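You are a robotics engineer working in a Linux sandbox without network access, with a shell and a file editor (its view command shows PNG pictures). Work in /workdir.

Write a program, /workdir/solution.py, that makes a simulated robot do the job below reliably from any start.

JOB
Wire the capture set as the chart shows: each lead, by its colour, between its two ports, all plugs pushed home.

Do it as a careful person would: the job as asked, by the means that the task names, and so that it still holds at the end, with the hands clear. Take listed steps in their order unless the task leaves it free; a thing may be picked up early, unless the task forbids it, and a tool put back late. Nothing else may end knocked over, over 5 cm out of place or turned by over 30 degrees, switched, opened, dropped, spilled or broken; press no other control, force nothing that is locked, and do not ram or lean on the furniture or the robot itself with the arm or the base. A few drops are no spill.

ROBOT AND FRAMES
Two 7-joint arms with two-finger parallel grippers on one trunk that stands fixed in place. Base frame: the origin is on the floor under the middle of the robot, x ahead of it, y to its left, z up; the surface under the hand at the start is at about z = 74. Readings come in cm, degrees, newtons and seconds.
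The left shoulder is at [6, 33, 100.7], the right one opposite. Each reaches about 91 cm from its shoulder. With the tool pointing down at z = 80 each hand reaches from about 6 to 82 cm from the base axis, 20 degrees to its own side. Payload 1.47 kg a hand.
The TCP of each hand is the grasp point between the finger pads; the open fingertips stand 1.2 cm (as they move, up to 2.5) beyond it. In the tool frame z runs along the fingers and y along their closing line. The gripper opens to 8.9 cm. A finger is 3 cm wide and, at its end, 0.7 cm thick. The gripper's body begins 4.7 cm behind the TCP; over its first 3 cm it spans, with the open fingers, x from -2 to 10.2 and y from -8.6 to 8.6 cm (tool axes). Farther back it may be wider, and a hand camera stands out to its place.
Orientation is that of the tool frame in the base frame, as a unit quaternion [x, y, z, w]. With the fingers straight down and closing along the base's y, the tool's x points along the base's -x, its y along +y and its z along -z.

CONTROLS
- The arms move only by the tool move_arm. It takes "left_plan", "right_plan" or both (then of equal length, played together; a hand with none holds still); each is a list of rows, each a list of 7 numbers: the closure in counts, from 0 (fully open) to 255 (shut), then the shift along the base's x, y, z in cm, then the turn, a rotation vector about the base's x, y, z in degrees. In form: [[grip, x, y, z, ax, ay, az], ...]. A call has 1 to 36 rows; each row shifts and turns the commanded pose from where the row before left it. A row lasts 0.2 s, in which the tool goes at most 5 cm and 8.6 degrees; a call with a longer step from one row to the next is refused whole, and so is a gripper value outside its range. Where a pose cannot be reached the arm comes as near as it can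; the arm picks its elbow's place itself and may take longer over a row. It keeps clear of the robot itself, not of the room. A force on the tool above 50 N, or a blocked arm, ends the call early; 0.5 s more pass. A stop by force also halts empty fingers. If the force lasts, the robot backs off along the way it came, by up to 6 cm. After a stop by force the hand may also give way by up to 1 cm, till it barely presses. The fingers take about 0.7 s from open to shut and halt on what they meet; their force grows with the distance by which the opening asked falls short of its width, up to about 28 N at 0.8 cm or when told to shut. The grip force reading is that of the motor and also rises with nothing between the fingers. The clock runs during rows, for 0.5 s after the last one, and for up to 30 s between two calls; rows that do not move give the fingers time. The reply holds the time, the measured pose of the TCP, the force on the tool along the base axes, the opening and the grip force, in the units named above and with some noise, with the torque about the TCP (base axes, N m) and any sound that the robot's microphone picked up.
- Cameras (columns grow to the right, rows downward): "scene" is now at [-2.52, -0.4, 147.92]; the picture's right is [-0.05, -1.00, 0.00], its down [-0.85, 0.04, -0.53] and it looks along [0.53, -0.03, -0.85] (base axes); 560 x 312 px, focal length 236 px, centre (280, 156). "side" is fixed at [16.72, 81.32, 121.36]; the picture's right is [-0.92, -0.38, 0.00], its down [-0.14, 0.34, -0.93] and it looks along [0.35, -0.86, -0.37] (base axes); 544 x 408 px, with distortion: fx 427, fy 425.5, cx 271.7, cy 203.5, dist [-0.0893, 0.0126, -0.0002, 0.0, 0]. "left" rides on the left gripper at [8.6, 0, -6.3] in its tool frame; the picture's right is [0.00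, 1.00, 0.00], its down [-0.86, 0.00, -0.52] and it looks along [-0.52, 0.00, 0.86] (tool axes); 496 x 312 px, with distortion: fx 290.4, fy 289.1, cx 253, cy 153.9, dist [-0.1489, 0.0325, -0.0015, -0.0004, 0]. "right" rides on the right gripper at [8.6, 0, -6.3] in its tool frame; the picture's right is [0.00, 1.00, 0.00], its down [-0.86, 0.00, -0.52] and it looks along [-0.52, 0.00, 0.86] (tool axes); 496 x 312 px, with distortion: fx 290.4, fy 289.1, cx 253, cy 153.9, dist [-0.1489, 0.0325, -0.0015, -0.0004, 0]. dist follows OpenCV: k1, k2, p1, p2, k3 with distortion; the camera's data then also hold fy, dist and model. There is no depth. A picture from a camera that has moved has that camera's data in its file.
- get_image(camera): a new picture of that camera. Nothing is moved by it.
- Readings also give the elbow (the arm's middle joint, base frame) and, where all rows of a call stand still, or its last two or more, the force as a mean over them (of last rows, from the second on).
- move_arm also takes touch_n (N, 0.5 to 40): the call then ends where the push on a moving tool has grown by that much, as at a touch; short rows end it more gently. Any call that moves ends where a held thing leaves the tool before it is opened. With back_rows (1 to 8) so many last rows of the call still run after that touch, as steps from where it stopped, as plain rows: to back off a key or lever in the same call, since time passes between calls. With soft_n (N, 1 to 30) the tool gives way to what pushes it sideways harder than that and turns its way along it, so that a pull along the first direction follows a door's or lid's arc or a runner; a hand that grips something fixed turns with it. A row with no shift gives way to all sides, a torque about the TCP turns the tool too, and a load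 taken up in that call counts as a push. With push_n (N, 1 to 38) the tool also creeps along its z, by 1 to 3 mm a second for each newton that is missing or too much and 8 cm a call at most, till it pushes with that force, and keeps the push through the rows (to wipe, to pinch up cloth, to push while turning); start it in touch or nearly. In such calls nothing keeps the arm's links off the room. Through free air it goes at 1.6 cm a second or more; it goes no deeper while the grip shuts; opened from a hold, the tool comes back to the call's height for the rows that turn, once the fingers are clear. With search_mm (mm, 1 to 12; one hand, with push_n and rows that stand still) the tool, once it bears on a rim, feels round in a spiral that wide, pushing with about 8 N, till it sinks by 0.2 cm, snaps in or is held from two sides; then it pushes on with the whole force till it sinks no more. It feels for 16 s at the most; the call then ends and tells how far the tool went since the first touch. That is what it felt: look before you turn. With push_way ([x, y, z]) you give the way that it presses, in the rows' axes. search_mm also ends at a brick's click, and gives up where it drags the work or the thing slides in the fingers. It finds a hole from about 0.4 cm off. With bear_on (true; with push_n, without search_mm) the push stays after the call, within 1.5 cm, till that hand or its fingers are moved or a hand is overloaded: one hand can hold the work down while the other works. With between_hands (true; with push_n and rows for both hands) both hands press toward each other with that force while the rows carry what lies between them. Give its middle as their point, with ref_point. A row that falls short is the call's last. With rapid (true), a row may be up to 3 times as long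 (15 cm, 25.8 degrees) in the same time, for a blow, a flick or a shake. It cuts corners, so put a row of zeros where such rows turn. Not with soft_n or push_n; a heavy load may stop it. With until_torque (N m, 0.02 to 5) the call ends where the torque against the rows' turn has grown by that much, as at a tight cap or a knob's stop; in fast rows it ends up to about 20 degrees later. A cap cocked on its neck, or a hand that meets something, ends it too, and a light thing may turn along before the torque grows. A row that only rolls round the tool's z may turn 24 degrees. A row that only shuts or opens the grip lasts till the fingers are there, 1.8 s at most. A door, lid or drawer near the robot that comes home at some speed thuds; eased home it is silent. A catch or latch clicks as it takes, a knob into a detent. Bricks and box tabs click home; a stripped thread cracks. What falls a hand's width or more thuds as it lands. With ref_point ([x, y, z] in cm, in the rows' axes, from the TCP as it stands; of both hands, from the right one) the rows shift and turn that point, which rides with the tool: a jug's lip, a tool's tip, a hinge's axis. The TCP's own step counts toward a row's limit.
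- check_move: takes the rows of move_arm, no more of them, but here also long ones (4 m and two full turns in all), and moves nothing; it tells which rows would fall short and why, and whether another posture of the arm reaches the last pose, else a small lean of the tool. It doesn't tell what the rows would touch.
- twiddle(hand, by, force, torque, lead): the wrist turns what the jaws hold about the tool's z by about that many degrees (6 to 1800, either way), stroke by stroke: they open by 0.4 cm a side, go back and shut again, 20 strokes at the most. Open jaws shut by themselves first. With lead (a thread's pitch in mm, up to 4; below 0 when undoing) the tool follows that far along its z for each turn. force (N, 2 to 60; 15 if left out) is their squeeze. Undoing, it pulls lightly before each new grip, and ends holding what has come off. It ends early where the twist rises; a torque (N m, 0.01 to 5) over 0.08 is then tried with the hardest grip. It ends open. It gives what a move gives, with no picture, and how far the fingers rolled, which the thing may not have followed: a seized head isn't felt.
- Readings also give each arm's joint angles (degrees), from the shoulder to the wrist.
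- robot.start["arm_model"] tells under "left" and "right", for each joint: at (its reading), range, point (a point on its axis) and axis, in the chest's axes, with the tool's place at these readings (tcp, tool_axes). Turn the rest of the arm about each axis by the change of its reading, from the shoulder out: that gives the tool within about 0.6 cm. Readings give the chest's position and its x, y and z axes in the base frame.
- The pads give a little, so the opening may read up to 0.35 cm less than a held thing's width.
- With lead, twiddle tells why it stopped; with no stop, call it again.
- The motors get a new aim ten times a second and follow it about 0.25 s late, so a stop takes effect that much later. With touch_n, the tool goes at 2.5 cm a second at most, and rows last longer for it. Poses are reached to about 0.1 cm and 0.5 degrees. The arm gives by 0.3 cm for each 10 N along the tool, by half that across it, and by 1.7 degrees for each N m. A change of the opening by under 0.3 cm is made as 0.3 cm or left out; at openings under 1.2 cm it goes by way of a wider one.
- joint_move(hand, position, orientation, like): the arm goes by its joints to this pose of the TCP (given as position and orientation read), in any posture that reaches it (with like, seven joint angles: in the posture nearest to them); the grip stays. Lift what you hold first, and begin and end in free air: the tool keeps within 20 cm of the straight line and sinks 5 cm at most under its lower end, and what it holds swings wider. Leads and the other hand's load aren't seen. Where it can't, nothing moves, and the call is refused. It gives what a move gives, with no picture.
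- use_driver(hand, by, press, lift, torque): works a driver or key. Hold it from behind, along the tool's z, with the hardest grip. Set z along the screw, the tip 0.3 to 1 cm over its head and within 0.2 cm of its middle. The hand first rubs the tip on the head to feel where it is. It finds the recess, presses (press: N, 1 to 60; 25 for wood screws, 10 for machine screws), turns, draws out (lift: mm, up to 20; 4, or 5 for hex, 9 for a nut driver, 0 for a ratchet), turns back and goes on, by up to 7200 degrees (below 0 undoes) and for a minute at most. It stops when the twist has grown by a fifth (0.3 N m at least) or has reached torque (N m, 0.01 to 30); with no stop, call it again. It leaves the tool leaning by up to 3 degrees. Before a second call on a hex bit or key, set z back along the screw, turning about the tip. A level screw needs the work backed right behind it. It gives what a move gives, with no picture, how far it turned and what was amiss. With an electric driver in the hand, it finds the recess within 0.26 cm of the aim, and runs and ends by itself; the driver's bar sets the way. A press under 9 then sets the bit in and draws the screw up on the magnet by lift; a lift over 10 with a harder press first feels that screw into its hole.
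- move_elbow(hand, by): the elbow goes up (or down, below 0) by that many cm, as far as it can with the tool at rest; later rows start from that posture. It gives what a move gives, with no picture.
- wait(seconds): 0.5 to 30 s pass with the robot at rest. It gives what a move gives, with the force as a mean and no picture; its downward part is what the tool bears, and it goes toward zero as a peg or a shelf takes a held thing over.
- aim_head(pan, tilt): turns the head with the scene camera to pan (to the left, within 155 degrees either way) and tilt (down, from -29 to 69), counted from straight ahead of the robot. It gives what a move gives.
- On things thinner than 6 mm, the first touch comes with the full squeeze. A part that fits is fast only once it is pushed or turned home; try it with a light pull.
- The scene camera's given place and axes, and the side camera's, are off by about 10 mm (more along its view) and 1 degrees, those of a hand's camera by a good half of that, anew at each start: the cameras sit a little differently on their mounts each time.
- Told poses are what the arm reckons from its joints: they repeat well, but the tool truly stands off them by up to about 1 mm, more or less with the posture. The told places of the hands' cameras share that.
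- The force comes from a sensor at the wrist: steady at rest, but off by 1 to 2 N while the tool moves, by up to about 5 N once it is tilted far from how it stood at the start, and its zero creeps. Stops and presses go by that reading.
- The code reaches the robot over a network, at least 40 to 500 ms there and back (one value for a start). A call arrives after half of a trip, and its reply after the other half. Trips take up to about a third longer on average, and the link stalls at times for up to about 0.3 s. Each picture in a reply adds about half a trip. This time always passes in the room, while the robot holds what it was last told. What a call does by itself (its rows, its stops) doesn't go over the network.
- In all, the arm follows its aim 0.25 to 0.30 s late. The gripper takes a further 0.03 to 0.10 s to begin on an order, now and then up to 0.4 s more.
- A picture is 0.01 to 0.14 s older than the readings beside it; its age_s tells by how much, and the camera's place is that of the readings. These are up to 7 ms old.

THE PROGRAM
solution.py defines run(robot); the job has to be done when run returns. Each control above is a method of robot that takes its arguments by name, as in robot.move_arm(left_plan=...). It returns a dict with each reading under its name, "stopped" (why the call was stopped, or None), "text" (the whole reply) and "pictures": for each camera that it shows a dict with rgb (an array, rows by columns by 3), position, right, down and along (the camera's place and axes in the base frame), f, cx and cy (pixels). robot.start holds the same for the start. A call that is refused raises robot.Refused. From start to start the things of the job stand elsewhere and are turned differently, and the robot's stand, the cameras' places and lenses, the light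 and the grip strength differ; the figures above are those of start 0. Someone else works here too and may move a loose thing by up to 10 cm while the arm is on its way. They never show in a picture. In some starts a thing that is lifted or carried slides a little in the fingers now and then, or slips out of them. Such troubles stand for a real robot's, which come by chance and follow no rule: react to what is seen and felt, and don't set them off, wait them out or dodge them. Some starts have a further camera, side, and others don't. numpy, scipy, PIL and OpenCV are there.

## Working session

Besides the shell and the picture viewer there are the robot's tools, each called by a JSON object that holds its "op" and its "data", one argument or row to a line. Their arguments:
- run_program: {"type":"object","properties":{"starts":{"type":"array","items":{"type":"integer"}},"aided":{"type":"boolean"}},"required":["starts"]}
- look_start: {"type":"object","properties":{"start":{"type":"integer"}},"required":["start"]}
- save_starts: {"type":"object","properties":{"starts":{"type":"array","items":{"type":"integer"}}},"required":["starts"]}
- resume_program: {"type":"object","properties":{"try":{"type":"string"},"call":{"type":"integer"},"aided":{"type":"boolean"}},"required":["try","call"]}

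Start 0 reads:
clock: 0.0
left_position: [40.73, 21.98, 108.07]
left_orientation: [-0.001, 1.0, 0.0, 0.0]
left_contact_force: [0.0, 0.0, 0.0]
left_moment: [0.0, 0.0, 0.0]
left_finger_gap: 8.87
left_grasp_force: 0.0
left_joint angles: [78.3, -34.8, -44.1, 118.9, -23.4, 87.8, -139.3]
left_elbow: [6.79, 47.11, 126.9]
right_position: [37.77, -10.29, 109.27]
right_orientation: [-0.001, 1.0, 0.0, 0.0]
right_contact_force: [0.0, 0.0, 0.0]
right_moment: [0.0, 0.0, 0.0]
right_finger_gap: 8.87
right_grasp_force: 0.0
right_joint angles: [53.2, -17.6, -14.7, 113.6, -4.4, 83.4, -140.4]
right_elbow: [4.67, -37.0, 130.2]
chest position: [-0.01, -0.0, 100.71]
chest axes: [[1.0, 0.0004, 0.0], [-0.0004, 1.0, 0.0], [0.0, 0.0, 1.0]]
head pan, tilt: [-3.0, 57.9]
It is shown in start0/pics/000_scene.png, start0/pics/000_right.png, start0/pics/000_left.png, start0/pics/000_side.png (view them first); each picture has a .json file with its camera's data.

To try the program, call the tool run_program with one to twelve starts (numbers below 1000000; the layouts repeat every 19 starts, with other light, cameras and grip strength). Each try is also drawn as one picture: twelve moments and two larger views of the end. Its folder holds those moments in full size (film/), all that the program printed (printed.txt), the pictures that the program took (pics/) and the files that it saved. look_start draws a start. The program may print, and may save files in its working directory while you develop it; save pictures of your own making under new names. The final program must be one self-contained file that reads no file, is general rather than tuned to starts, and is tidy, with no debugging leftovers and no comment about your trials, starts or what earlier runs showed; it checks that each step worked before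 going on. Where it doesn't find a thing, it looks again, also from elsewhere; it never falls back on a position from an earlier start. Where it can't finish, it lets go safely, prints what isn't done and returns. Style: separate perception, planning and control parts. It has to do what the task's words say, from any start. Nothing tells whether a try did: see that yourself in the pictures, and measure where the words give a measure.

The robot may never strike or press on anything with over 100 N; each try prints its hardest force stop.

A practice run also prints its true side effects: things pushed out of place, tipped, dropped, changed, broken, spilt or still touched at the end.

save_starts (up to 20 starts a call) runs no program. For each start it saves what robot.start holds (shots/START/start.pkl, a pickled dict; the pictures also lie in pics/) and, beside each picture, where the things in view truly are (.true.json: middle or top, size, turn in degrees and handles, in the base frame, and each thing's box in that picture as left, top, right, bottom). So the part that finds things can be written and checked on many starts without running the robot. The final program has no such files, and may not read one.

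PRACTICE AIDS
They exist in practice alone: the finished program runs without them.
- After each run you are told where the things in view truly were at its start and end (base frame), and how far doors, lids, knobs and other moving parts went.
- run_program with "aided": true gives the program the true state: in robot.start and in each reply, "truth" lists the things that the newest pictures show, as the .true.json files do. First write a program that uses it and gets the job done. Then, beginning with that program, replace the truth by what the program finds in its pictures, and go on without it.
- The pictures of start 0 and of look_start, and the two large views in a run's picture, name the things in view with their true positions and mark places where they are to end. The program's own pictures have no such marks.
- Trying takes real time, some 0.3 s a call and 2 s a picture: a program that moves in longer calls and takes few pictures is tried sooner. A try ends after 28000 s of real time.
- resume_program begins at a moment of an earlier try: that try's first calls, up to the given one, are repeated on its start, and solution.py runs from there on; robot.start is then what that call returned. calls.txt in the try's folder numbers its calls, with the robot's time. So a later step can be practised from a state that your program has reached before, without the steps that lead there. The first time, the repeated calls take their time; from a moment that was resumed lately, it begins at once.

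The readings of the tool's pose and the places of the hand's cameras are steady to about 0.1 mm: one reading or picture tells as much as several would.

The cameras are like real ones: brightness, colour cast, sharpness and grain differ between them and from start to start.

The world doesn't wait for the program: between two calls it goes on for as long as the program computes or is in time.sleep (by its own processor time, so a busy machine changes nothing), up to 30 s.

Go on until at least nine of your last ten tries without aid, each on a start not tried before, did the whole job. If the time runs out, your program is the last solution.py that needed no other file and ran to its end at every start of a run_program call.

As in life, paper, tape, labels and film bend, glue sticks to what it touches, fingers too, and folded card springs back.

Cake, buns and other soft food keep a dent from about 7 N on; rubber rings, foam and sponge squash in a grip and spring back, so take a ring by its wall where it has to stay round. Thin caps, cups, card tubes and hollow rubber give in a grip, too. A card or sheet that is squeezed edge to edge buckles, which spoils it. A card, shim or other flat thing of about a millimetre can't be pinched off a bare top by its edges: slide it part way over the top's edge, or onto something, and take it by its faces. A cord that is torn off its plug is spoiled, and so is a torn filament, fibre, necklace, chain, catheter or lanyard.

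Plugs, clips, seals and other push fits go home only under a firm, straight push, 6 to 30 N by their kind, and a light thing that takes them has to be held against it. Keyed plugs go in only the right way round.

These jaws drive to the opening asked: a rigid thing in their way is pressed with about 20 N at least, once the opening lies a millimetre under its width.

```bash
cd /workdir; ls -laR . | head -60; for f in start0/pics/*.json; do echo $f; cat $f; echo; done; nproc; free -g; python3 -V; pip list 2>/dev/null
```

```text
.:
total 16
drwxr-xr-x  4 agent agent 4096 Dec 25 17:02 .
drwxr-xr-x 22 root  root  4096 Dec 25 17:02 ..
drwxr-xr-x  2 agent agent 4096 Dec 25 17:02 pics
drwxr-xr-x  3 agent agent 4096 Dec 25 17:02 start0

./pics:
total 8
drwxr-xr-x 2 agent agent 4096 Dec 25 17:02 .
drwxr-xr-x 4 agent agent 4096 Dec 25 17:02 ..

./start0:
total 12
drwxr-xr-x 3 agent agent 4096 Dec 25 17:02 .
drwxr-xr-x 4 agent agent 4096 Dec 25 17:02 ..
drwxr-xr-x 2 agent agent 4096 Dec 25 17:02 pics

./start0/pics:
total 1024
drwxr-xr-x 2 agent agent   4096 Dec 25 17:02 .
drwxr-xr-x 3 agent agent   4096 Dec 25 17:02 ..
-rw-r--r-- 1 agent agent    273 Jan  1  1970 000_left.json
-rw-r--r-- 1 agent agent 220735 Jan  1  1970 000_left.png
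-rw-r--r-- 1 agent agent    274 Jan  1  1970 000_right.json
-rw-r--r-- 1 agent agent 205879 Jan  1  1970 000_right.png
-rw-r--r-- 1 agent agent    196 Jan  1  1970 000_scene.json
-rw-r--r-- 1 agent agent 250627 Jan  1  1970 000_scene.png
-rw-r--r-- 1 agent agent    271 Jan  1  1970 000_side.json
-rw-r--r-- 1 agent agent 337291 Jan  1  1970 000_side.png
start0/pics/000_left.json
{"position": [32.12, 22.01, 114.41], "right": [-0.0012, 1.0, 0.0006], "down": [0.8553, 0.0007, 0.5182], "along": [0.5182, 0.0012, -0.8553], "f": 290.4, "cx": 253.0, "cy": 153.9, "fy": 289.1, "dist": [-0.1489, 0.0325, -0.0015, -0.0004, 0], "model": "radial", "age_s": 0.018}
start0/pics/000_right.json
{"position": [29.15, -10.34, 115.58], "right": [-0.0008, 1.0, 0.0002], "down": [0.8558, 0.0006, 0.5174], "along": [0.5174, 0.0006, -0.8558], "f": 290.4, "cx": 253.0, "cy": 153.9, "fy": 289.1, "dist": [-0.1489, 0.0325, -0.0015, -0.0004, 0], "model": "radial", "age_s": 0.027}
start0/pics/000_scene.json
{"position": [-2.52, -0.4, 147.92], "right": [-0.0521, -0.9986, 0.0], "down": [-0.8463, 0.0441, -0.5309], "along": [0.5302, -0.0276, -0.8474], "f": 235.5, "cx": 280.0, "cy": 156.0, "age_s": 0.048}
start0/pics/000_side.json
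{"position": [16.72, 81.32, 121.36], "right": [-0.924, -0.3823, 0.0], "down": [-0.1424, 0.3442, -0.928], "along": [0.3548, -0.8575, -0.3725], "f": 427.0, "cx": 271.7, "cy": 203.5, "fy": 425.5, "dist": [-0.0893, 0.0126, -0.0002, 0.0, 0], "model": "radial", "age_s": 0.052}
2
               total        used        free      shared  buff/cache   available
Mem:               3           0           3           0           0           3
Swap:              0           0           0
Python 3.13.15
```

View /workdir/start0/pics/000_scene.png

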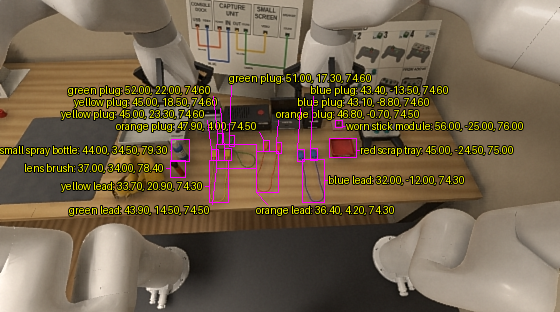

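View /workdir/start0/pics/000_right.png

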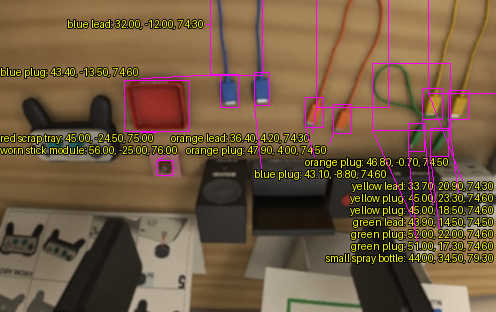

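View /workdir/start0/pics/000_left.png

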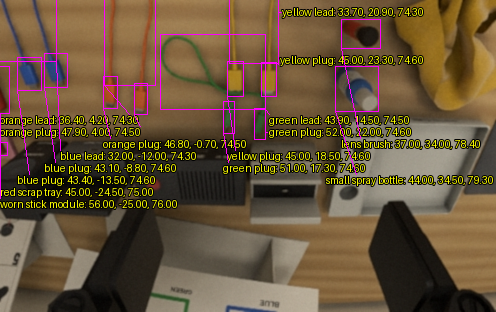

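View /workdir/start0/pics/000_side.png

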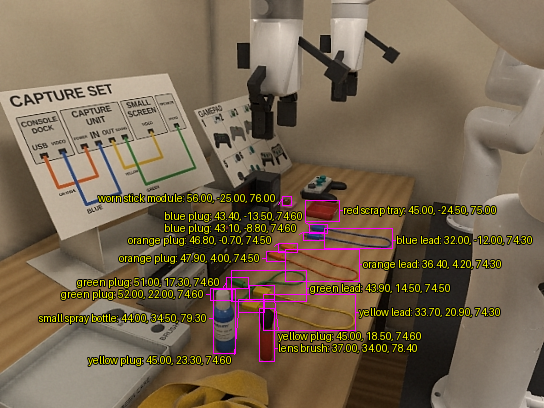

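{"op": "save_starts", "data": {
  "starts": [0,1,2,3,4,5,6,7,8,9,10,11,12,13,14,15,16,17,18]
}}

```text
shots/0: start.pkl, pics/000_scene.true.json, pics/000_right.true.json, pics/000_left.true.json, pics/000_side.true.json
shots/1: start.pkl, pics/000_scene.true.json, pics/000_right.true.json, pics/000_left.true.json, pics/000_side.true.json
shots/2: start.pkl, pics/000_scene.true.json, pics/000_right.true.json, pics/000_left.true.json, pics/000_side.true.json
shots/3: start.pkl, pics/000_scene.true.json, pics/000_right.true.json, pics/000_left.true.json, pics/000_side.true.json
shots/4: start.pkl, pics/000_scene.true.json, pics/000_right.true.json, pics/000_left.true.json, pics/000_side.true.json
shots/5: start.pkl, pics/000_scene.true.json, pics/000_right.true.json, pics/000_left.true.json, pics/000_side.true.json
shots/6: start.pkl, pics/000_scene.true.json, pics/000_right.true.json, pics/000_left.true.json, pics/000_side.true.json
shots/7: start.pkl, pics/000_scene.true.json, pics/000_right.true.json, pics/000_left.true.json, pics/000_side.true.json
shots/8: start.pkl, pics/000_scene.true.json, pics/000_right.true.json, pics/000_left.true.json, pics/000_side.true.json
shots/9: start.pkl, pics/000_scene.true.json, pics/000_right.true.json, pics/000_left.true.json, pics/000_side.true.json
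shots/10: start.pkl, pics/000_scene.true.json, pics/000_right.true.json, pics/000_left.true.json, pics/000_side.true.json
shots/11: start.pkl, pics/000_scene.true.json, pics/000_right.true.json, pics/000_left.true.json, pics/000_side.true.json
shots/12: start.pkl, pics/000_scene.true.json, pics/000_right.true.json, pics/000_left.true.json, pics/000_side.true.json
shots/13: start.pkl, pics/000_scene.true.json, pics/000_right.true.json, pics/000_left.true.json, pics/000_side.true.json
shots/14: start.pkl, pics/000_scene.true.json, pics/000_right.true.json, pics/000_left.true.json, pics/000_side.true.json
shots/15: start.pkl, pics/000_scene.true.json, pics/000_right.true.json, pics/000_left.true.json, pics/000_side.true.json
shots/16: start.pkl, pics/000_scene.true.json, pics/000_right.true.json, pics/000_left.true.json, pics/000_side.true.json
shots/17: start.pkl, pics/000_scene.true.json, pics/000_right.true.json, pics/000_left.true.json, pics/000_side.true.json
shots/18: start.pkl, pics/000_scene.true.json, pics/000_right.true.json, pics/000_left.true.json, pics/000_side.true.json
```

```bash
cd /workdir; ls -R shots/0; for f in shots/0/pics/*.true.json; do echo $f; cat $f; echo; done; python3 -c "
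import pickle
s=pickle.load(open('shots/0/start.pkl','rb'))
for k,v in s.items():
    if k=='pictures':
        for c,p in v.items(): print(c,{a:(b if a!='rgb' else b.shape) for a,b in p.items()})
    else: print(k,repr(v))
"; python3 -c "
import numpy, scipy, cv2, PIL; print(numpy.__version__, scipy.__version__, cv2.__version__, PIL.__version__)"; python3 -c "help('modules')" 2>/dev/null | head -80; fc-list | head
```

```text
shots/0:
pics
start.pkl

shots/0/pics:
000_left.json
000_left.png
000_left.true.json
000_right.json
000_right.png
000_right.true.json
000_scene.json
000_scene.png
000_scene.true.json
000_side.json
000_side.png
000_side.true.json
shots/0/pics/000_left.true.json
{"time_s": 0.0, "things": [{"name": "orange lead", "centre": [36.4, 4.2, 74.3], "corners": [[29.2, 3.7, 74.2], [44.1, -0.1, 74.5], [45.2, 4.6, 74.5], [29.7, 6.9, 74.2]], "top_z": 74.6, "box": [104, -21, 155, 85]}, {"name": "orange plug", "centre": [47.9, 4.0, 74.5], "size": [1.7, 1.1, 3.9], "yaw": -103.0, "tilt": 90, "foot_top_z": [74.0, 75.1], "box": [134, 83, 147, 114]}, {"name": "orange plug", "centre": [46.8, -0.7, 74.5], "size": [1.7, 1.1, 3.9], "yaw": -103.0, "tilt": 90, "foot_top_z": [74.0, 75.1], "box": [103, 76, 117, 108]}, {"name": "blue lead", "centre": [32.0, -12.0, 74.3], "corners": [[24.9, -11.0, 74.2], [25.4, -14.5, 74.2], [40.7, -13.8, 74.6], [40.3, -9.0, 74.6]], "top_z": 74.6, "box": [-7, -13, 56, 61]}, {"name": "blue plug", "centre": [43.1, -8.8, 74.6], "size": [2.1, 1.2, 3.9], "yaw": -86.0, "tilt": 90, "foot_top_z": [74.0, 75.2], "box": [44, 53, 67, 87]}, {"name": "blue plug", "centre": [43.4, -13.5, 74.6], "size": [2.1, 1.2, 3.9], "yaw": -86.0, "tilt": 90, "foot_top_z": [74.0, 75.2], "box": [17, 57, 41, 90]}, {"name": "yellow lead", "centre": [33.7, 20.9, 74.3], "corners":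 [[26.6, 22.0, 74.2], [26.8, 18.8, 74.2], [42.2, 18.5, 74.6], [42.3, 23.3, 74.6]], "top_z": 74.6, "box": [229, -24, 278, 63]}, {"name": "yellow plug", "centre": [45.0, 23.3, 74.6], "size": [2.1, 1.2, 3.9], "yaw": -90.0, "tilt": 90, "foot_top_z": [74.0, 75.2], "box": [261, 62, 276, 96]}, {"name": "yellow plug", "centre": [45.0, 18.5, 74.6], "size": [2.1, 1.2, 3.9], "yaw": -90.0, "tilt": 90, "foot_top_z": [74.0, 75.2], "box": [227, 61, 243, 96]}, {"name": "green lead", "centre": [43.9, 14.5, 74.5], "corners": [[38.6, 10.2, 74.2], [41.8, 8.2, 74.2], [49.1, 22.6, 74.6], [48.1, 22.7, 74.6]], "top_z": 75.1, "box": [160, 34, 265, 109]}, {"name": "green plug", "centre": [52.0, 22.0, 74.6], "size": [1.2, 1.2, 4.4], "yaw": -103.0, "tilt": 90, "foot_top_z": [74.0, 75.2], "box": [254, 108, 265, 139]}, {"name": "green plug", "centre": [51.0, 17.3, 74.6], "size": [1.2, 1.2, 4.4], "yaw": -101.0, "tilt": 90, "foot_top_z": [74.0, 75.2], "box": [223, 101, 234, 133]}, {"name": "lens brush", "centre": [37.0, 34.0, 78.4], "size": [2.3, 2.3, 8.8], "yaw": -90.0, "tilt": 0, "foot_top_z": [74.0, 82.8], "box": [341, 19, 380, 48]}, {"name": "small spray bottle", "centre": [44.0, 34.5, 79.3], "size": [3.2, 3.2, 10.6], "yaw": -90.0, "tilt": 0, "foot_top_z": [74.0, 84.6], "box": [335, 66, 378, 111]}, {"name": "red scrap tray", "centre": [45.0, -24.5, 75.0], "size": [8.5, 7.5, 2.0], "yaw": -90.0, "tilt": 0, "foot_top_z": [74.0, 76.0], "box": [-10, 66, 9, 113]}, {"name": "worn stick module", "centre": [56.0, -25.0, 76.0], "size": [2.0, 2.0, 2.8], "yaw": -90.0, "tilt": 0, "foot_top_z": [74.6, 77.4], "box": [-10, 142, 7, 155]}]}
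shots/0/pics/000_right.true.json
{"time_s": 0.0, "things": [{"name": "orange lead", "centre": [36.4, 4.2, 74.3], "corners": [[29.2, 3.7, 74.2], [44.1, -0.1, 74.5], [45.2, 4.6, 74.5], [29.7, 6.9, 74.2]], "top_z": 74.6, "box": [316, -13, 388, 107]}, {"name": "orange plug", "centre": [47.9, 4.0, 74.5], "size": [1.7, 1.1, 3.9], "yaw": -103.0, "tilt": 90, "foot_top_z": [74.0, 75.1], "box": [333, 104, 351, 133]}, {"name": "orange plug", "centre": [46.8, -0.7, 74.5], "size": [1.7, 1.1, 3.9], "yaw": -103.0, "tilt": 90, "foot_top_z": [74.0, 75.1], "box": [305, 97, 323, 127]}, {"name": "blue lead", "centre": [32.0, -12.0, 74.3], "corners": [[24.9, -11.0, 74.2], [25.4, -14.5, 74.2], [40.7, -13.8, 74.6], [40.3, -9.0, 74.6]], "top_z": 74.6, "box": [210, -24, 262, 75]}, {"name": "blue plug", "centre": [43.1, -8.8, 74.6], "size": [2.1, 1.2, 3.9], "yaw": -86.0, "tilt": 90, "foot_top_z": [74.0, 75.2], "box": [254, 72, 269, 105]}, {"name": "blue plug", "centre": [43.4, -13.5, 74.6], "size": [2.1, 1.2, 3.9], "yaw": -86.0, "tilt": 90, "foot_top_z": [74.0, 75.2], "box": [220, 74, 238, 107]}, {"name": "yellow lead", "centre": [33.7, 20.9, 74.3], "corners": [[26.6, 22.0, 74.2], [26.8, 18.8, 74.2], [42.2, 18.5, 74.6], [42.3, 23.3, 74.6]], "top_z": 74.6, "box": [428, -15, 497, 93]}, {"name": "yellow plug", "centre": [45.0, 23.3, 74.6], "size": [2.1, 1.2, 3.9], "yaw": -90.0, "tilt": 90, "foot_top_z": [74.0, 75.2], "box": [448, 90, 468, 119]}, {"name": "yellow plug", "centre": [45.0, 18.5, 74.6], "size": [2.1, 1.2, 3.9], "yaw": -90.0, "tilt": 90, "foot_top_z": [74.0, 75.2], "box": [422, 88, 442, 119]}, {"name": "green lead", "centre": [43.9, 14.5, 74.5], "corners": [[38.6, 10.2, 74.2], [41.8, 8.2, 74.2], [49.1, 22.6, 74.6], [48.1, 22.7, 74.6]], "top_z": 75.1, "box": [372, 63, 450, 130]}, {"name":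 "green plug", "centre": [52.0, 22.0, 74.6], "size": [1.2, 1.2, 4.4], "yaw": -103.0, "tilt": 90, "foot_top_z": [74.0, 75.2], "box": [430, 128, 448, 156]}, {"name": "green plug", "centre": [51.0, 17.3, 74.6], "size": [1.2, 1.2, 4.4], "yaw": -101.0, "tilt": 90, "foot_top_z": [74.0, 75.2], "box": [408, 123, 424, 151]}, {"name": "lens brush", "centre": [37.0, 34.0, 78.4], "size": [2.3, 2.3, 8.8], "yaw": -90.0, "tilt": 0, "foot_top_z": [74.0, 82.8]}, {"name": "small spray bottle", "centre": [44.0, 34.5, 79.3], "size": [3.2, 3.2, 10.6], "yaw": -90.0, "tilt": 0, "foot_top_z": [74.0, 84.6], "box": [504, 94, 516, 117]}, {"name": "red scrap tray", "centre": [45.0, -24.5, 75.0], "size": [8.5, 7.5, 2.0], "yaw": -90.0, "tilt": 0, "foot_top_z": [74.0, 76.0], "box": [124, 80, 189, 131]}, {"name": "worn stick module", "centre": [56.0, -25.0, 76.0], "size": [2.0, 2.0, 2.8], "yaw": -90.0, "tilt": 0, "foot_top_z": [74.6, 77.4], "box": [157, 160, 172, 175]}]}
shots/0/pics/000_scene.true.json
{"time_s": 0.0, "things": [{"name": "orange lead", "centre": [36.4, 4.2, 74.3], "corners": [[29.2, 3.7, 74.2], [44.1, -0.1, 74.5], [45.2, 4.6, 74.5], [29.7, 6.9, 74.2]], "top_z": 74.6, "box": [256, 151, 278, 192]}, {"name": "orange plug", "centre": [47.9, 4.0, 74.5], "size": [1.7, 1.1, 3.9], "yaw": -103.0, "tilt": 90, "foot_top_z": [74.0, 75.1], "box": [263, 140, 269, 151]}, {"name": "orange plug", "centre": [46.8, -0.7, 74.5], "size": [1.7, 1.1, 3.9], "yaw": -103.0, "tilt": 90, "foot_top_z": [74.0, 75.1], "box": [276, 142, 281, 153]}, {"name": "blue lead", "centre": [32.0, -12.0, 74.3], "corners": [[24.9, -11.0, 74.2], [25.4, -14.5, 74.2], [40.7, -13.8, 74.6], [40.3, -9.0, 74.6]], "top_z": 74.6, "box": [302, 159, 324, 202]}, {"name": "blue plug", "centre": [43.1, -8.8, 74.6], "size": [2.1, 1.2, 3.9], "yaw":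 -86.0, "tilt": 90, "foot_top_z": [74.0, 75.2], "box": [297, 149, 304, 161]}, {"name": "blue plug", "centre": [43.4, -13.5, 74.6], "size": [2.1, 1.2, 3.9], "yaw": -86.0, "tilt": 90, "foot_top_z": [74.0, 75.2], "box": [310, 148, 317, 160]}, {"name": "yellow lead", "centre": [33.7, 20.9, 74.3], "corners": [[26.6, 22.0, 74.2], [26.8, 18.8, 74.2], [42.2, 18.5, 74.6], [42.3, 23.3, 74.6]], "top_z": 74.6, "box": [209, 160, 228, 202]}, {"name": "yellow plug", "centre": [45.0, 23.3, 74.6], "size": [2.1, 1.2, 3.9], "yaw": -90.0, "tilt": 90, "foot_top_z": [74.0, 75.2], "box": [211, 149, 218, 160]}, {"name": "yellow plug", "centre": [45.0, 18.5, 74.6], "size": [2.1, 1.2, 3.9], "yaw": -90.0, "tilt": 90, "foot_top_z": [74.0, 75.2], "box": [224, 148, 231, 160]}, {"name": "green lead", "centre": [43.9, 14.5, 74.5], "corners": [[38.6, 10.2, 74.2], [41.8, 8.2, 74.2], [49.1, 22.6, 74.6], [48.1, 22.7, 74.6]], "top_z": 75.1, "box": [216, 144, 256, 168]}, {"name": "green plug", "centre": [52.0, 22.0, 74.6], "size": [1.2, 1.2, 4.4], "yaw": -103.0, "tilt": 90, "foot_top_z": [74.0, 75.2], "box": [217, 133, 222, 144]}, {"name": "green plug", "centre": [51.0, 17.3, 74.6], "size": [1.2, 1.2, 4.4], "yaw": -101.0, "tilt": 90, "foot_top_z": [74.0, 75.2], "box": [229, 135, 234, 146]}, {"name": "lens brush", "centre": [37.0, 34.0, 78.4], "size": [2.3, 2.3, 8.8], "yaw": -90.0, "tilt": 0, "foot_top_z": [74.0, 82.8], "box": [170, 160, 185, 177]}, {"name": "small spray bottle", "centre": [44.0, 34.5, 79.3], "size": [3.2, 3.2, 10.6], "yaw": -90.0, "tilt": 0, "foot_top_z": [74.0, 84.6], "box": [171, 139, 189, 161]}, {"name": "red scrap tray", "centre": [45.0, -24.5, 75.0], "size": [8.5, 7.5, 2.0], "yaw": -90.0, "tilt": 0, "foot_top_z": [74.0, 76.0], "box": [329, 138, 356, 157]}, {"name": "worn stick module",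 "centre": [56.0, -25.0, 76.0], "size": [2.0, 2.0, 2.8], "yaw": -90.0, "tilt": 0, "foot_top_z": [74.6, 77.4], "box": [335, 120, 342, 127]}]}
shots/0/pics/000_side.true.json
{"time_s": 0.0, "things": [{"name": "orange lead", "centre": [36.4, 4.2, 74.3], "corners": [[29.2, 3.7, 74.2], [44.1, -0.1, 74.5], [45.2, 4.6, 74.5], [29.7, 6.9, 74.2]], "top_z": 74.6, "box": [285, 249, 359, 281]}, {"name": "orange plug", "centre": [47.9, 4.0, 74.5], "size": [1.7, 1.1, 3.9], "yaw": -103.0, "tilt": 90, "foot_top_z": [74.0, 75.1], "box": [266, 251, 285, 261]}, {"name": "orange plug", "centre": [46.8, -0.7, 74.5], "size": [1.7, 1.1, 3.9], "yaw": -103.0, "tilt": 90, "foot_top_z": [74.0, 75.1], "box": [278, 243, 297, 252]}, {"name": "blue lead", "centre": [32.0, -12.0, 74.3], "corners": [[24.9, -11.0, 74.2], [25.4, -14.5, 74.2], [40.7, -13.8, 74.6], [40.3, -9.0, 74.6]], "top_z": 74.6, "box": [324, 228, 392, 248]}, {"name": "blue plug", "centre": [43.1, -8.8, 74.6], "size": [2.1, 1.2, 3.9], "yaw": -86.0, "tilt": 90, "foot_top_z": [74.0, 75.2], "box": [303, 232, 324, 240]}, {"name": "blue plug", "centre": [43.4, -13.5, 74.6], "size": [2.1, 1.2, 3.9], "yaw": -86.0, "tilt": 90, "foot_top_z": [74.0, 75.2], "box": [309, 224, 327, 233]}, {"name": "yellow lead", "centre": [33.7, 20.9, 74.3], "corners": [[26.6, 22.0, 74.2], [26.8, 18.8, 74.2], [42.2, 18.5, 74.6], [42.3, 23.3, 74.6]], "top_z": 74.6, "box": [263, 294, 355, 330]}, {"name": "yellow plug", "centre": [45.0, 23.3, 74.6], "size": [2.1, 1.2, 3.9], "yaw": -90.0, "tilt": 90, "foot_top_z": [74.0, 75.2], "box": [238, 299, 264, 312]}, {"name": "yellow plug", "centre": [45.0, 18.5, 74.6], "size": [2.1, 1.2, 3.9], "yaw": -90.0, "tilt": 90, "foot_top_z": [74.0, 75.2], "box": [249, 285, 274, 299]}, {"name": "green lead", "centre": [43.9, 14.5, 74.5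], "corners": [[38.6, 10.2, 74.2], [41.8, 8.2, 74.2], [49.1, 22.6, 74.6], [48.1, 22.7, 74.6]], "top_z": 75.1, "box": [231, 270, 306, 301]}, {"name": "green plug", "centre": [52.0, 22.0, 74.6], "size": [1.2, 1.2, 4.4], "yaw": -103.0, "tilt": 90, "foot_top_z": [74.0, 75.2], "box": [210, 288, 232, 300]}, {"name": "green plug", "centre": [51.0, 17.3, 74.6], "size": [1.2, 1.2, 4.4], "yaw": -101.0, "tilt": 90, "foot_top_z": [74.0, 75.2], "box": [226, 277, 248, 288]}, {"name": "lens brush", "centre": [37.0, 34.0, 78.4], "size": [2.3, 2.3, 8.8], "yaw": -90.0, "tilt": 0, "foot_top_z": [74.0, 82.8], "box": [259, 308, 274, 361]}, {"name": "small spray bottle", "centre": [44.0, 34.5, 79.3], "size": [3.2, 3.2, 10.6], "yaw": -90.0, "tilt": 0, "foot_top_z": [74.0, 84.6], "box": [213, 289, 235, 353]}, {"name": "red scrap tray", "centre": [45.0, -24.5, 75.0], "size": [8.5, 7.5, 2.0], "yaw": -90.0, "tilt": 0, "foot_top_z": [74.0, 76.0], "box": [305, 200, 339, 221]}, {"name": "worn stick module", "centre": [56.0, -25.0, 76.0], "size": [2.0, 2.0, 2.8], "yaw": -90.0, "tilt": 0, "foot_top_z": [74.6, 77.4], "box": [282, 196, 291, 205]}]}
stopped None
text 'clock: 0.0\nleft_position: [40.73, 21.98, 108.07]\nleft_orientation: [-0.001, 1.0, 0.0, 0.0]\nleft_contact_force: [0.0, 0.0, 0.0]\nleft_moment: [0.0, 0.0, 0.0]\nleft_finger_gap: 8.87\nleft_grasp_force: 0.0\nleft_joint angles: [78.3, -34.8, -44.1, 118.9, -23.4, 87.8, -139.3]\nleft_elbow: [6.79, 47.11, 126.9]\nright_position: [37.77, -10.29, 109.27]\nright_orientation: [-0.001, 1.0, 0.0, 0.0]\nright_contact_force: [0.0, 0.0, 0.0]\nright_moment: [0.0, 0.0, 0.0]\nright_finger_gap: 8.87\nright_grasp_force: 0.0\nright_joint angles: [53.2, -17.6, -14.7, 113.6, -4.4, 83.4, -140.4]\nright_elbow: [4.67, -37.0, 130.2]\nchest position: [-0.01, -0.0, 100.71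]\nchest axes: [[1.0, 0.0004, 0.0], [-0.0004, 1.0, 0.0], [0.0, 0.0, 1.0]]\nhead pan, tilt: [-3.0, 57.9]'
clock 0.0
left_position [40.73, 21.98, 108.07]
left_orientation [-0.001, 1.0, 0.0, 0.0]
left_contact_force [0.0, 0.0, 0.0]
left_moment [0.0, 0.0, 0.0]
left_finger_gap 8.87
left_grasp_force 0.0
left_joint angles [78.3, -34.8, -44.1, 118.9, -23.4, 87.8, -139.3]
left_elbow [6.79, 47.11, 126.9]
right_position [37.77, -10.29, 109.27]
right_orientation [-0.001, 1.0, 0.0, 0.0]
right_contact_force [0.0, 0.0, 0.0]
right_moment [0.0, 0.0, 0.0]
right_finger_gap 8.87
right_grasp_force 0.0
right_joint angles [53.2, -17.6, -14.7, 113.6, -4.4, 83.4, -140.4]
right_elbow [4.67, -37.0, 130.2]
chest position [-0.01, -0.0, 100.71]
chest axes [[1.0, 0.0004, 0.0], [-0.0004, 1.0, 0.0], [0.0, 0.0, 1.0]]
head pan, tilt [-3.0, 57.9]
scene {'position': array([ -2.52,  -0.4 , 147.92]), 'right': array([-0.0521, -0.9986,  0.    ]), 'down': array([-0.8463,  0.0441, -0.5309]), 'along': array([ 0.5302, -0.0276, -0.8474]), 'f': 235.5, 'cx': 280.0, 'cy': 156.0, 'age_s': 0.048, 'rgb': (312, 560, 3)}
right {'position': array([ 29.15, -10.34, 115.58]), 'right': array([-8.e-04,  1.e+00,  2.e-04]), 'down': array([8.558e-01, 6.000e-04, 5.174e-01]), 'along': array([ 5.174e-01,  6.000e-04, -8.558e-01]), 'f': 290.4, 'cx': 253.0, 'cy': 153.9, 'fy': 289.1, 'dist': array([-0.1489,  0.0325, -0.0015, -0.0004,  0.    ]), 'model': 'radial', 'age_s': 0.027, 'rgb': (312, 496, 3)}
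left {'position': array([ 32.12,  22.01, 114.41]), 'right': array([-1.2e-03,  1.0e+00,  6.0e-04]), 'down': array([8.553e-01, 7.000e-04, 5.182e-01]), 'along': array([ 0.5182,  0.0012, -0.8553]), 'f': 290.4, 'cx': 253.0, 'cy': 153.9, 'fy': 289.1, 'dist': array([-0.1489,  0.0325, -0.0015, -0.0004,  0.    ]), 'model': 'radial', 'age_s': 0.018, 'rgb': (312, 496, 3)}
side {'position': array([ 16.72,  81.32, 121.36]), 'right': array([-0.924 , -0.3823,  0.    ]), 'down': array([-0.1424,  0.3442, -0.928 ]), 'along': array([ 0.3548, -0.8575, -0.3725]), 'f': 427.0, 'cx': 271.7, 'cy': 203.5, 'fy': 425.5, 'dist': array([-0.0893,  0.0126, -0.0002,  0.    ,  0.    ]), 'model': 'radial', 'age_s': 0.052, 'rgb': (408, 544, 3)}
arm_model {'left': {'at': [78.25, -34.76, -44.06, 118.85, -23.43, 87.83, -139.25], 'range': [[-175.0, 175.0], [-116.0, 118.0], [-175.0, 175.0], [-3.0, 181.0], [-175.0, 175.0], [-95.0, 178.0], [-175.0, 175.0]], 'point': [[6.0, 33.0, 0.0], [6.0, 33.0, 0.0], [2.6, 49.35, 24.07], [6.8, 47.06, 26.22], [34.96, 26.9, 32.04], [34.96, 26.9, 32.04], [40.73, 21.95, 22.35]], 'axis': [[0.0, 0.0, -1.0], [0.9791, 0.2036, 0.0], [0.1161, -0.5581, -0.8216], [0.5873, 0.7057, -0.3964], [-0.7576, 0.6516, 0.0376], [0.6521, 0.7581, 0.001], [-0.0008, -0.0006, 1.0]], 'slides': [False, False, False, False, False, False, False], 'tcp': [40.74, 21.96, 7.37], 'tool_axes': [[-1.0, -0.0008, -0.0008], [-0.0008, 1.0, 0.0006], [0.0008, 0.0006, -1.0]]}, 'right': {'at': [53.17, -17.56, -14.67, 113.6, -4.43, 83.43, -140.37], 'range': [[-175.0, 175.0], [-116.0, 118.0], [-175.0, 175.0], [-3.0, 181.0], [-175.0, 175.0], [-95.0, 178.0], [-175.0, 175.0]], 'point': [[6.0, -33.0, 0.0], [6.0, -33.0, 0.0], [0.7, -40.07, 27.93], [4.67, -37.0, 29.47], [31.92, -15.17, 33.23], [31.92, -15.17, 33.23], [37.78, -10.32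, 23.53]], 'axis': [[0.0, 0.0, 1.0], [-0.8004, 0.5995, 0.0], [-0.1808, -0.2415, 0.9534], [-0.6296, 0.7732, 0.0764], [0.7648, 0.6341, -0.1143], [-0.6383, 0.7698, -0.0003], [0.0003, -0.0001, -1.0]], 'slides': [False, False, False, False, False, False, False], 'tcp': [37.78, -10.33, 8.55], 'tool_axes': [[-1.0, -0.0005, -0.0003], [-0.0005, 1.0, -0.0001], [0.0003, -0.0001, -1.0]]}}
2.3.5 1.16.1 4.12.0 12.3.0

Please wait a moment while I gather a list of all available modules...

OpenGL              _stat               fcntl               readline
PIL                 _statistics         filecmp             reprlib
__future__          _string             fileinput           resource
__hello__           _strptime           fnmatch             rlcompleter
__phello__          _struct             fractions           robot_link
_abc                _suggestions        fsspec              runpy
_aix_support        _symtable           ftplib              sched
_android_support    _sysconfig          functools           scipy
_apple_support      _sysconfigdata__linux_x86_64-linux-gnu gc                  secrets
_ast                _testbuffer         genericpath         select
_asyncio            _testcapi           getopt              selectors
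_bisect             _testclinic         getpass             shelve
_blake2             _testclinic_limited gettext             shlex
_bz2                _testexternalinspection glfw                shutil
_codecs             _testimportmultiple glob                signal
_codecs_cn          _testinternalcapi   graphlib            site
_codecs_hk          _testlimitedcapi    grp                 smtplib
_codecs_iso2022     _testmultiphase     gzip                socket
_codecs_jp          _testsinglephase    hashlib             socketserver
_codecs_kr          _thread             heapq               sqlite3
_codecs_tw          _threading_local    hmac                sre_compile
_collections        _tokenize           html                sre_constants
_collections_abc    _tracemalloc        http                sre_parse
_colorize           _typing             idlelib             ssl
_compat_pickle      _uuid               imaplib             stat
_compression        _warnings           importlib           statistics
_contextvars        _weakref            importlib_resources string
_csv                _weakrefset         inspect             stringprep
_ctypes             _xxtestfuzz         io                  struct
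_ctypes_test        _zoneinfo           ipaddress           subprocess
_curses             abc                 itertools           symtable
_curses_panel       absl                json                sys
_datetime           antigravity         keyword             sysconfig
_dbm                argparse            linecache           syslog
_decimal            array               locale              tabnanny
_elementtree        ast                 logging             tarfile
_functools          asyncio             lzma                tempfile
_gdbm               atexit              mailbox             termios
_hashlib            base64              marshal             test
_heapq              bdb                 math                textwrap
_imp                binascii            mimetypes           this
_interpchannels     bisect              mmap                threading
_interpqueues       builtins            modulefinder        time
_interpreters       bz2                 mujoco              timeit
_io                 cProfile            multiprocessing     tkinter
_ios_support        calendar            netrc               token
_json               cmath               ntpath              tokenize
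_locale             cmd                 nturl2path          tomllib
_lsprof             code                numbers             trace
_lzma               codecs              numpy               traceback
_markupbase         codeop              opcode              tracemalloc
_md5                collections         operator            tty
_multibytecodec     colorsys            optparse            turtle
_multiprocessing    compileall          os                  turtledemo
_opcode             concurrent          pathlib             types
_opcode_metadata    configparser        pdb                 typing
_operator           contextlib          pickle              typing_extensions
_osx_support        contextvars         pickletools         unicodedata
_pickle             copy                pkgutil             unittest
_posixshmem         copyreg             platform            urllib
_posixsubprocess    csv                 plistlib            uuid
_py_abc             ctypes              poplib              venv
_pydatetime         curses              posix               warnings
_pydecimal          cv2                 posixpath           wave
_pyio               dataclasses         pprint              weakref
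_pylong             datetime            profile             webbrowser
_pyrepl             dbm                 pstats              wsgiref
_queue              decimal             pty                 xml
_random             difflib             pwd                 xmlrpc
_sha1               dis                 py_compile          xxlimited
_sha2               doctest             pyclbr              xxlimited_35
_sha3               email               pydoc               xxsubtype
_signal             encodings           pydoc_data          zipapp
_sitebuiltins       ensurepip           pyexpat             zipfile
_socket             enum                queue               zipimport
_sqlite3            errno               quopri              zipp
_sre                etils               random              zlibbash: fc-list: command not found
```

```bash
cd /workdir; mkdir -p v; cat > mont.py <<'E'
import sys, cv2, numpy as np
def mont(files, out, cols=2, scale=1.0, labels=None):
    ims=[cv2.imread(f) if isinstance(f,str) else f for f in files]
    ims=[cv2.resize(i,None,fx=scale,fy=scale,interpolation=cv2.INTER_CUBIC) for i in ims]
    h=max(i.shape[0] for i in ims); w=max(i.shape[1] for i in ims)
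    rows=(len(ims)+cols-1)//cols
    M=np.zeros((rows*h,cols*w,3),np.uint8)
    for k,i in enumerate(ims):
        r,c=divmod(k,cols); M[r*h:r*h+i.shape[0],c*w:c*w+i.shape[1]]=i
        lab=labels[k] if labels else (files[k][-28:] if isinstance(files[k],str) else str(k))
        cv2.putText(M,lab,(c*w+3,r*h+12),0,0.42,(0,255,255),1)
    cv2.imwrite(out,M)
if __name__=='__main__':
    mont(sys.argv[4:],sys.argv[1],int(sys.argv[2]),float(sys.argv[3]))
E
python3 mont.py v/a.png 2 1.8 shots/0/pics/000_{scene,side,left,right}.png
python3 mont.py v/b.png 3 1.15 shots/{1,2,3,4,5,6,7,8,9}/pics/000_side.png
python3 mont.py v/c.png 3 1.15 shots/{1,2,3,4,5,6,7,8,9,10,11,12}/pics/000_scene.png
```

```text
(no output)
```

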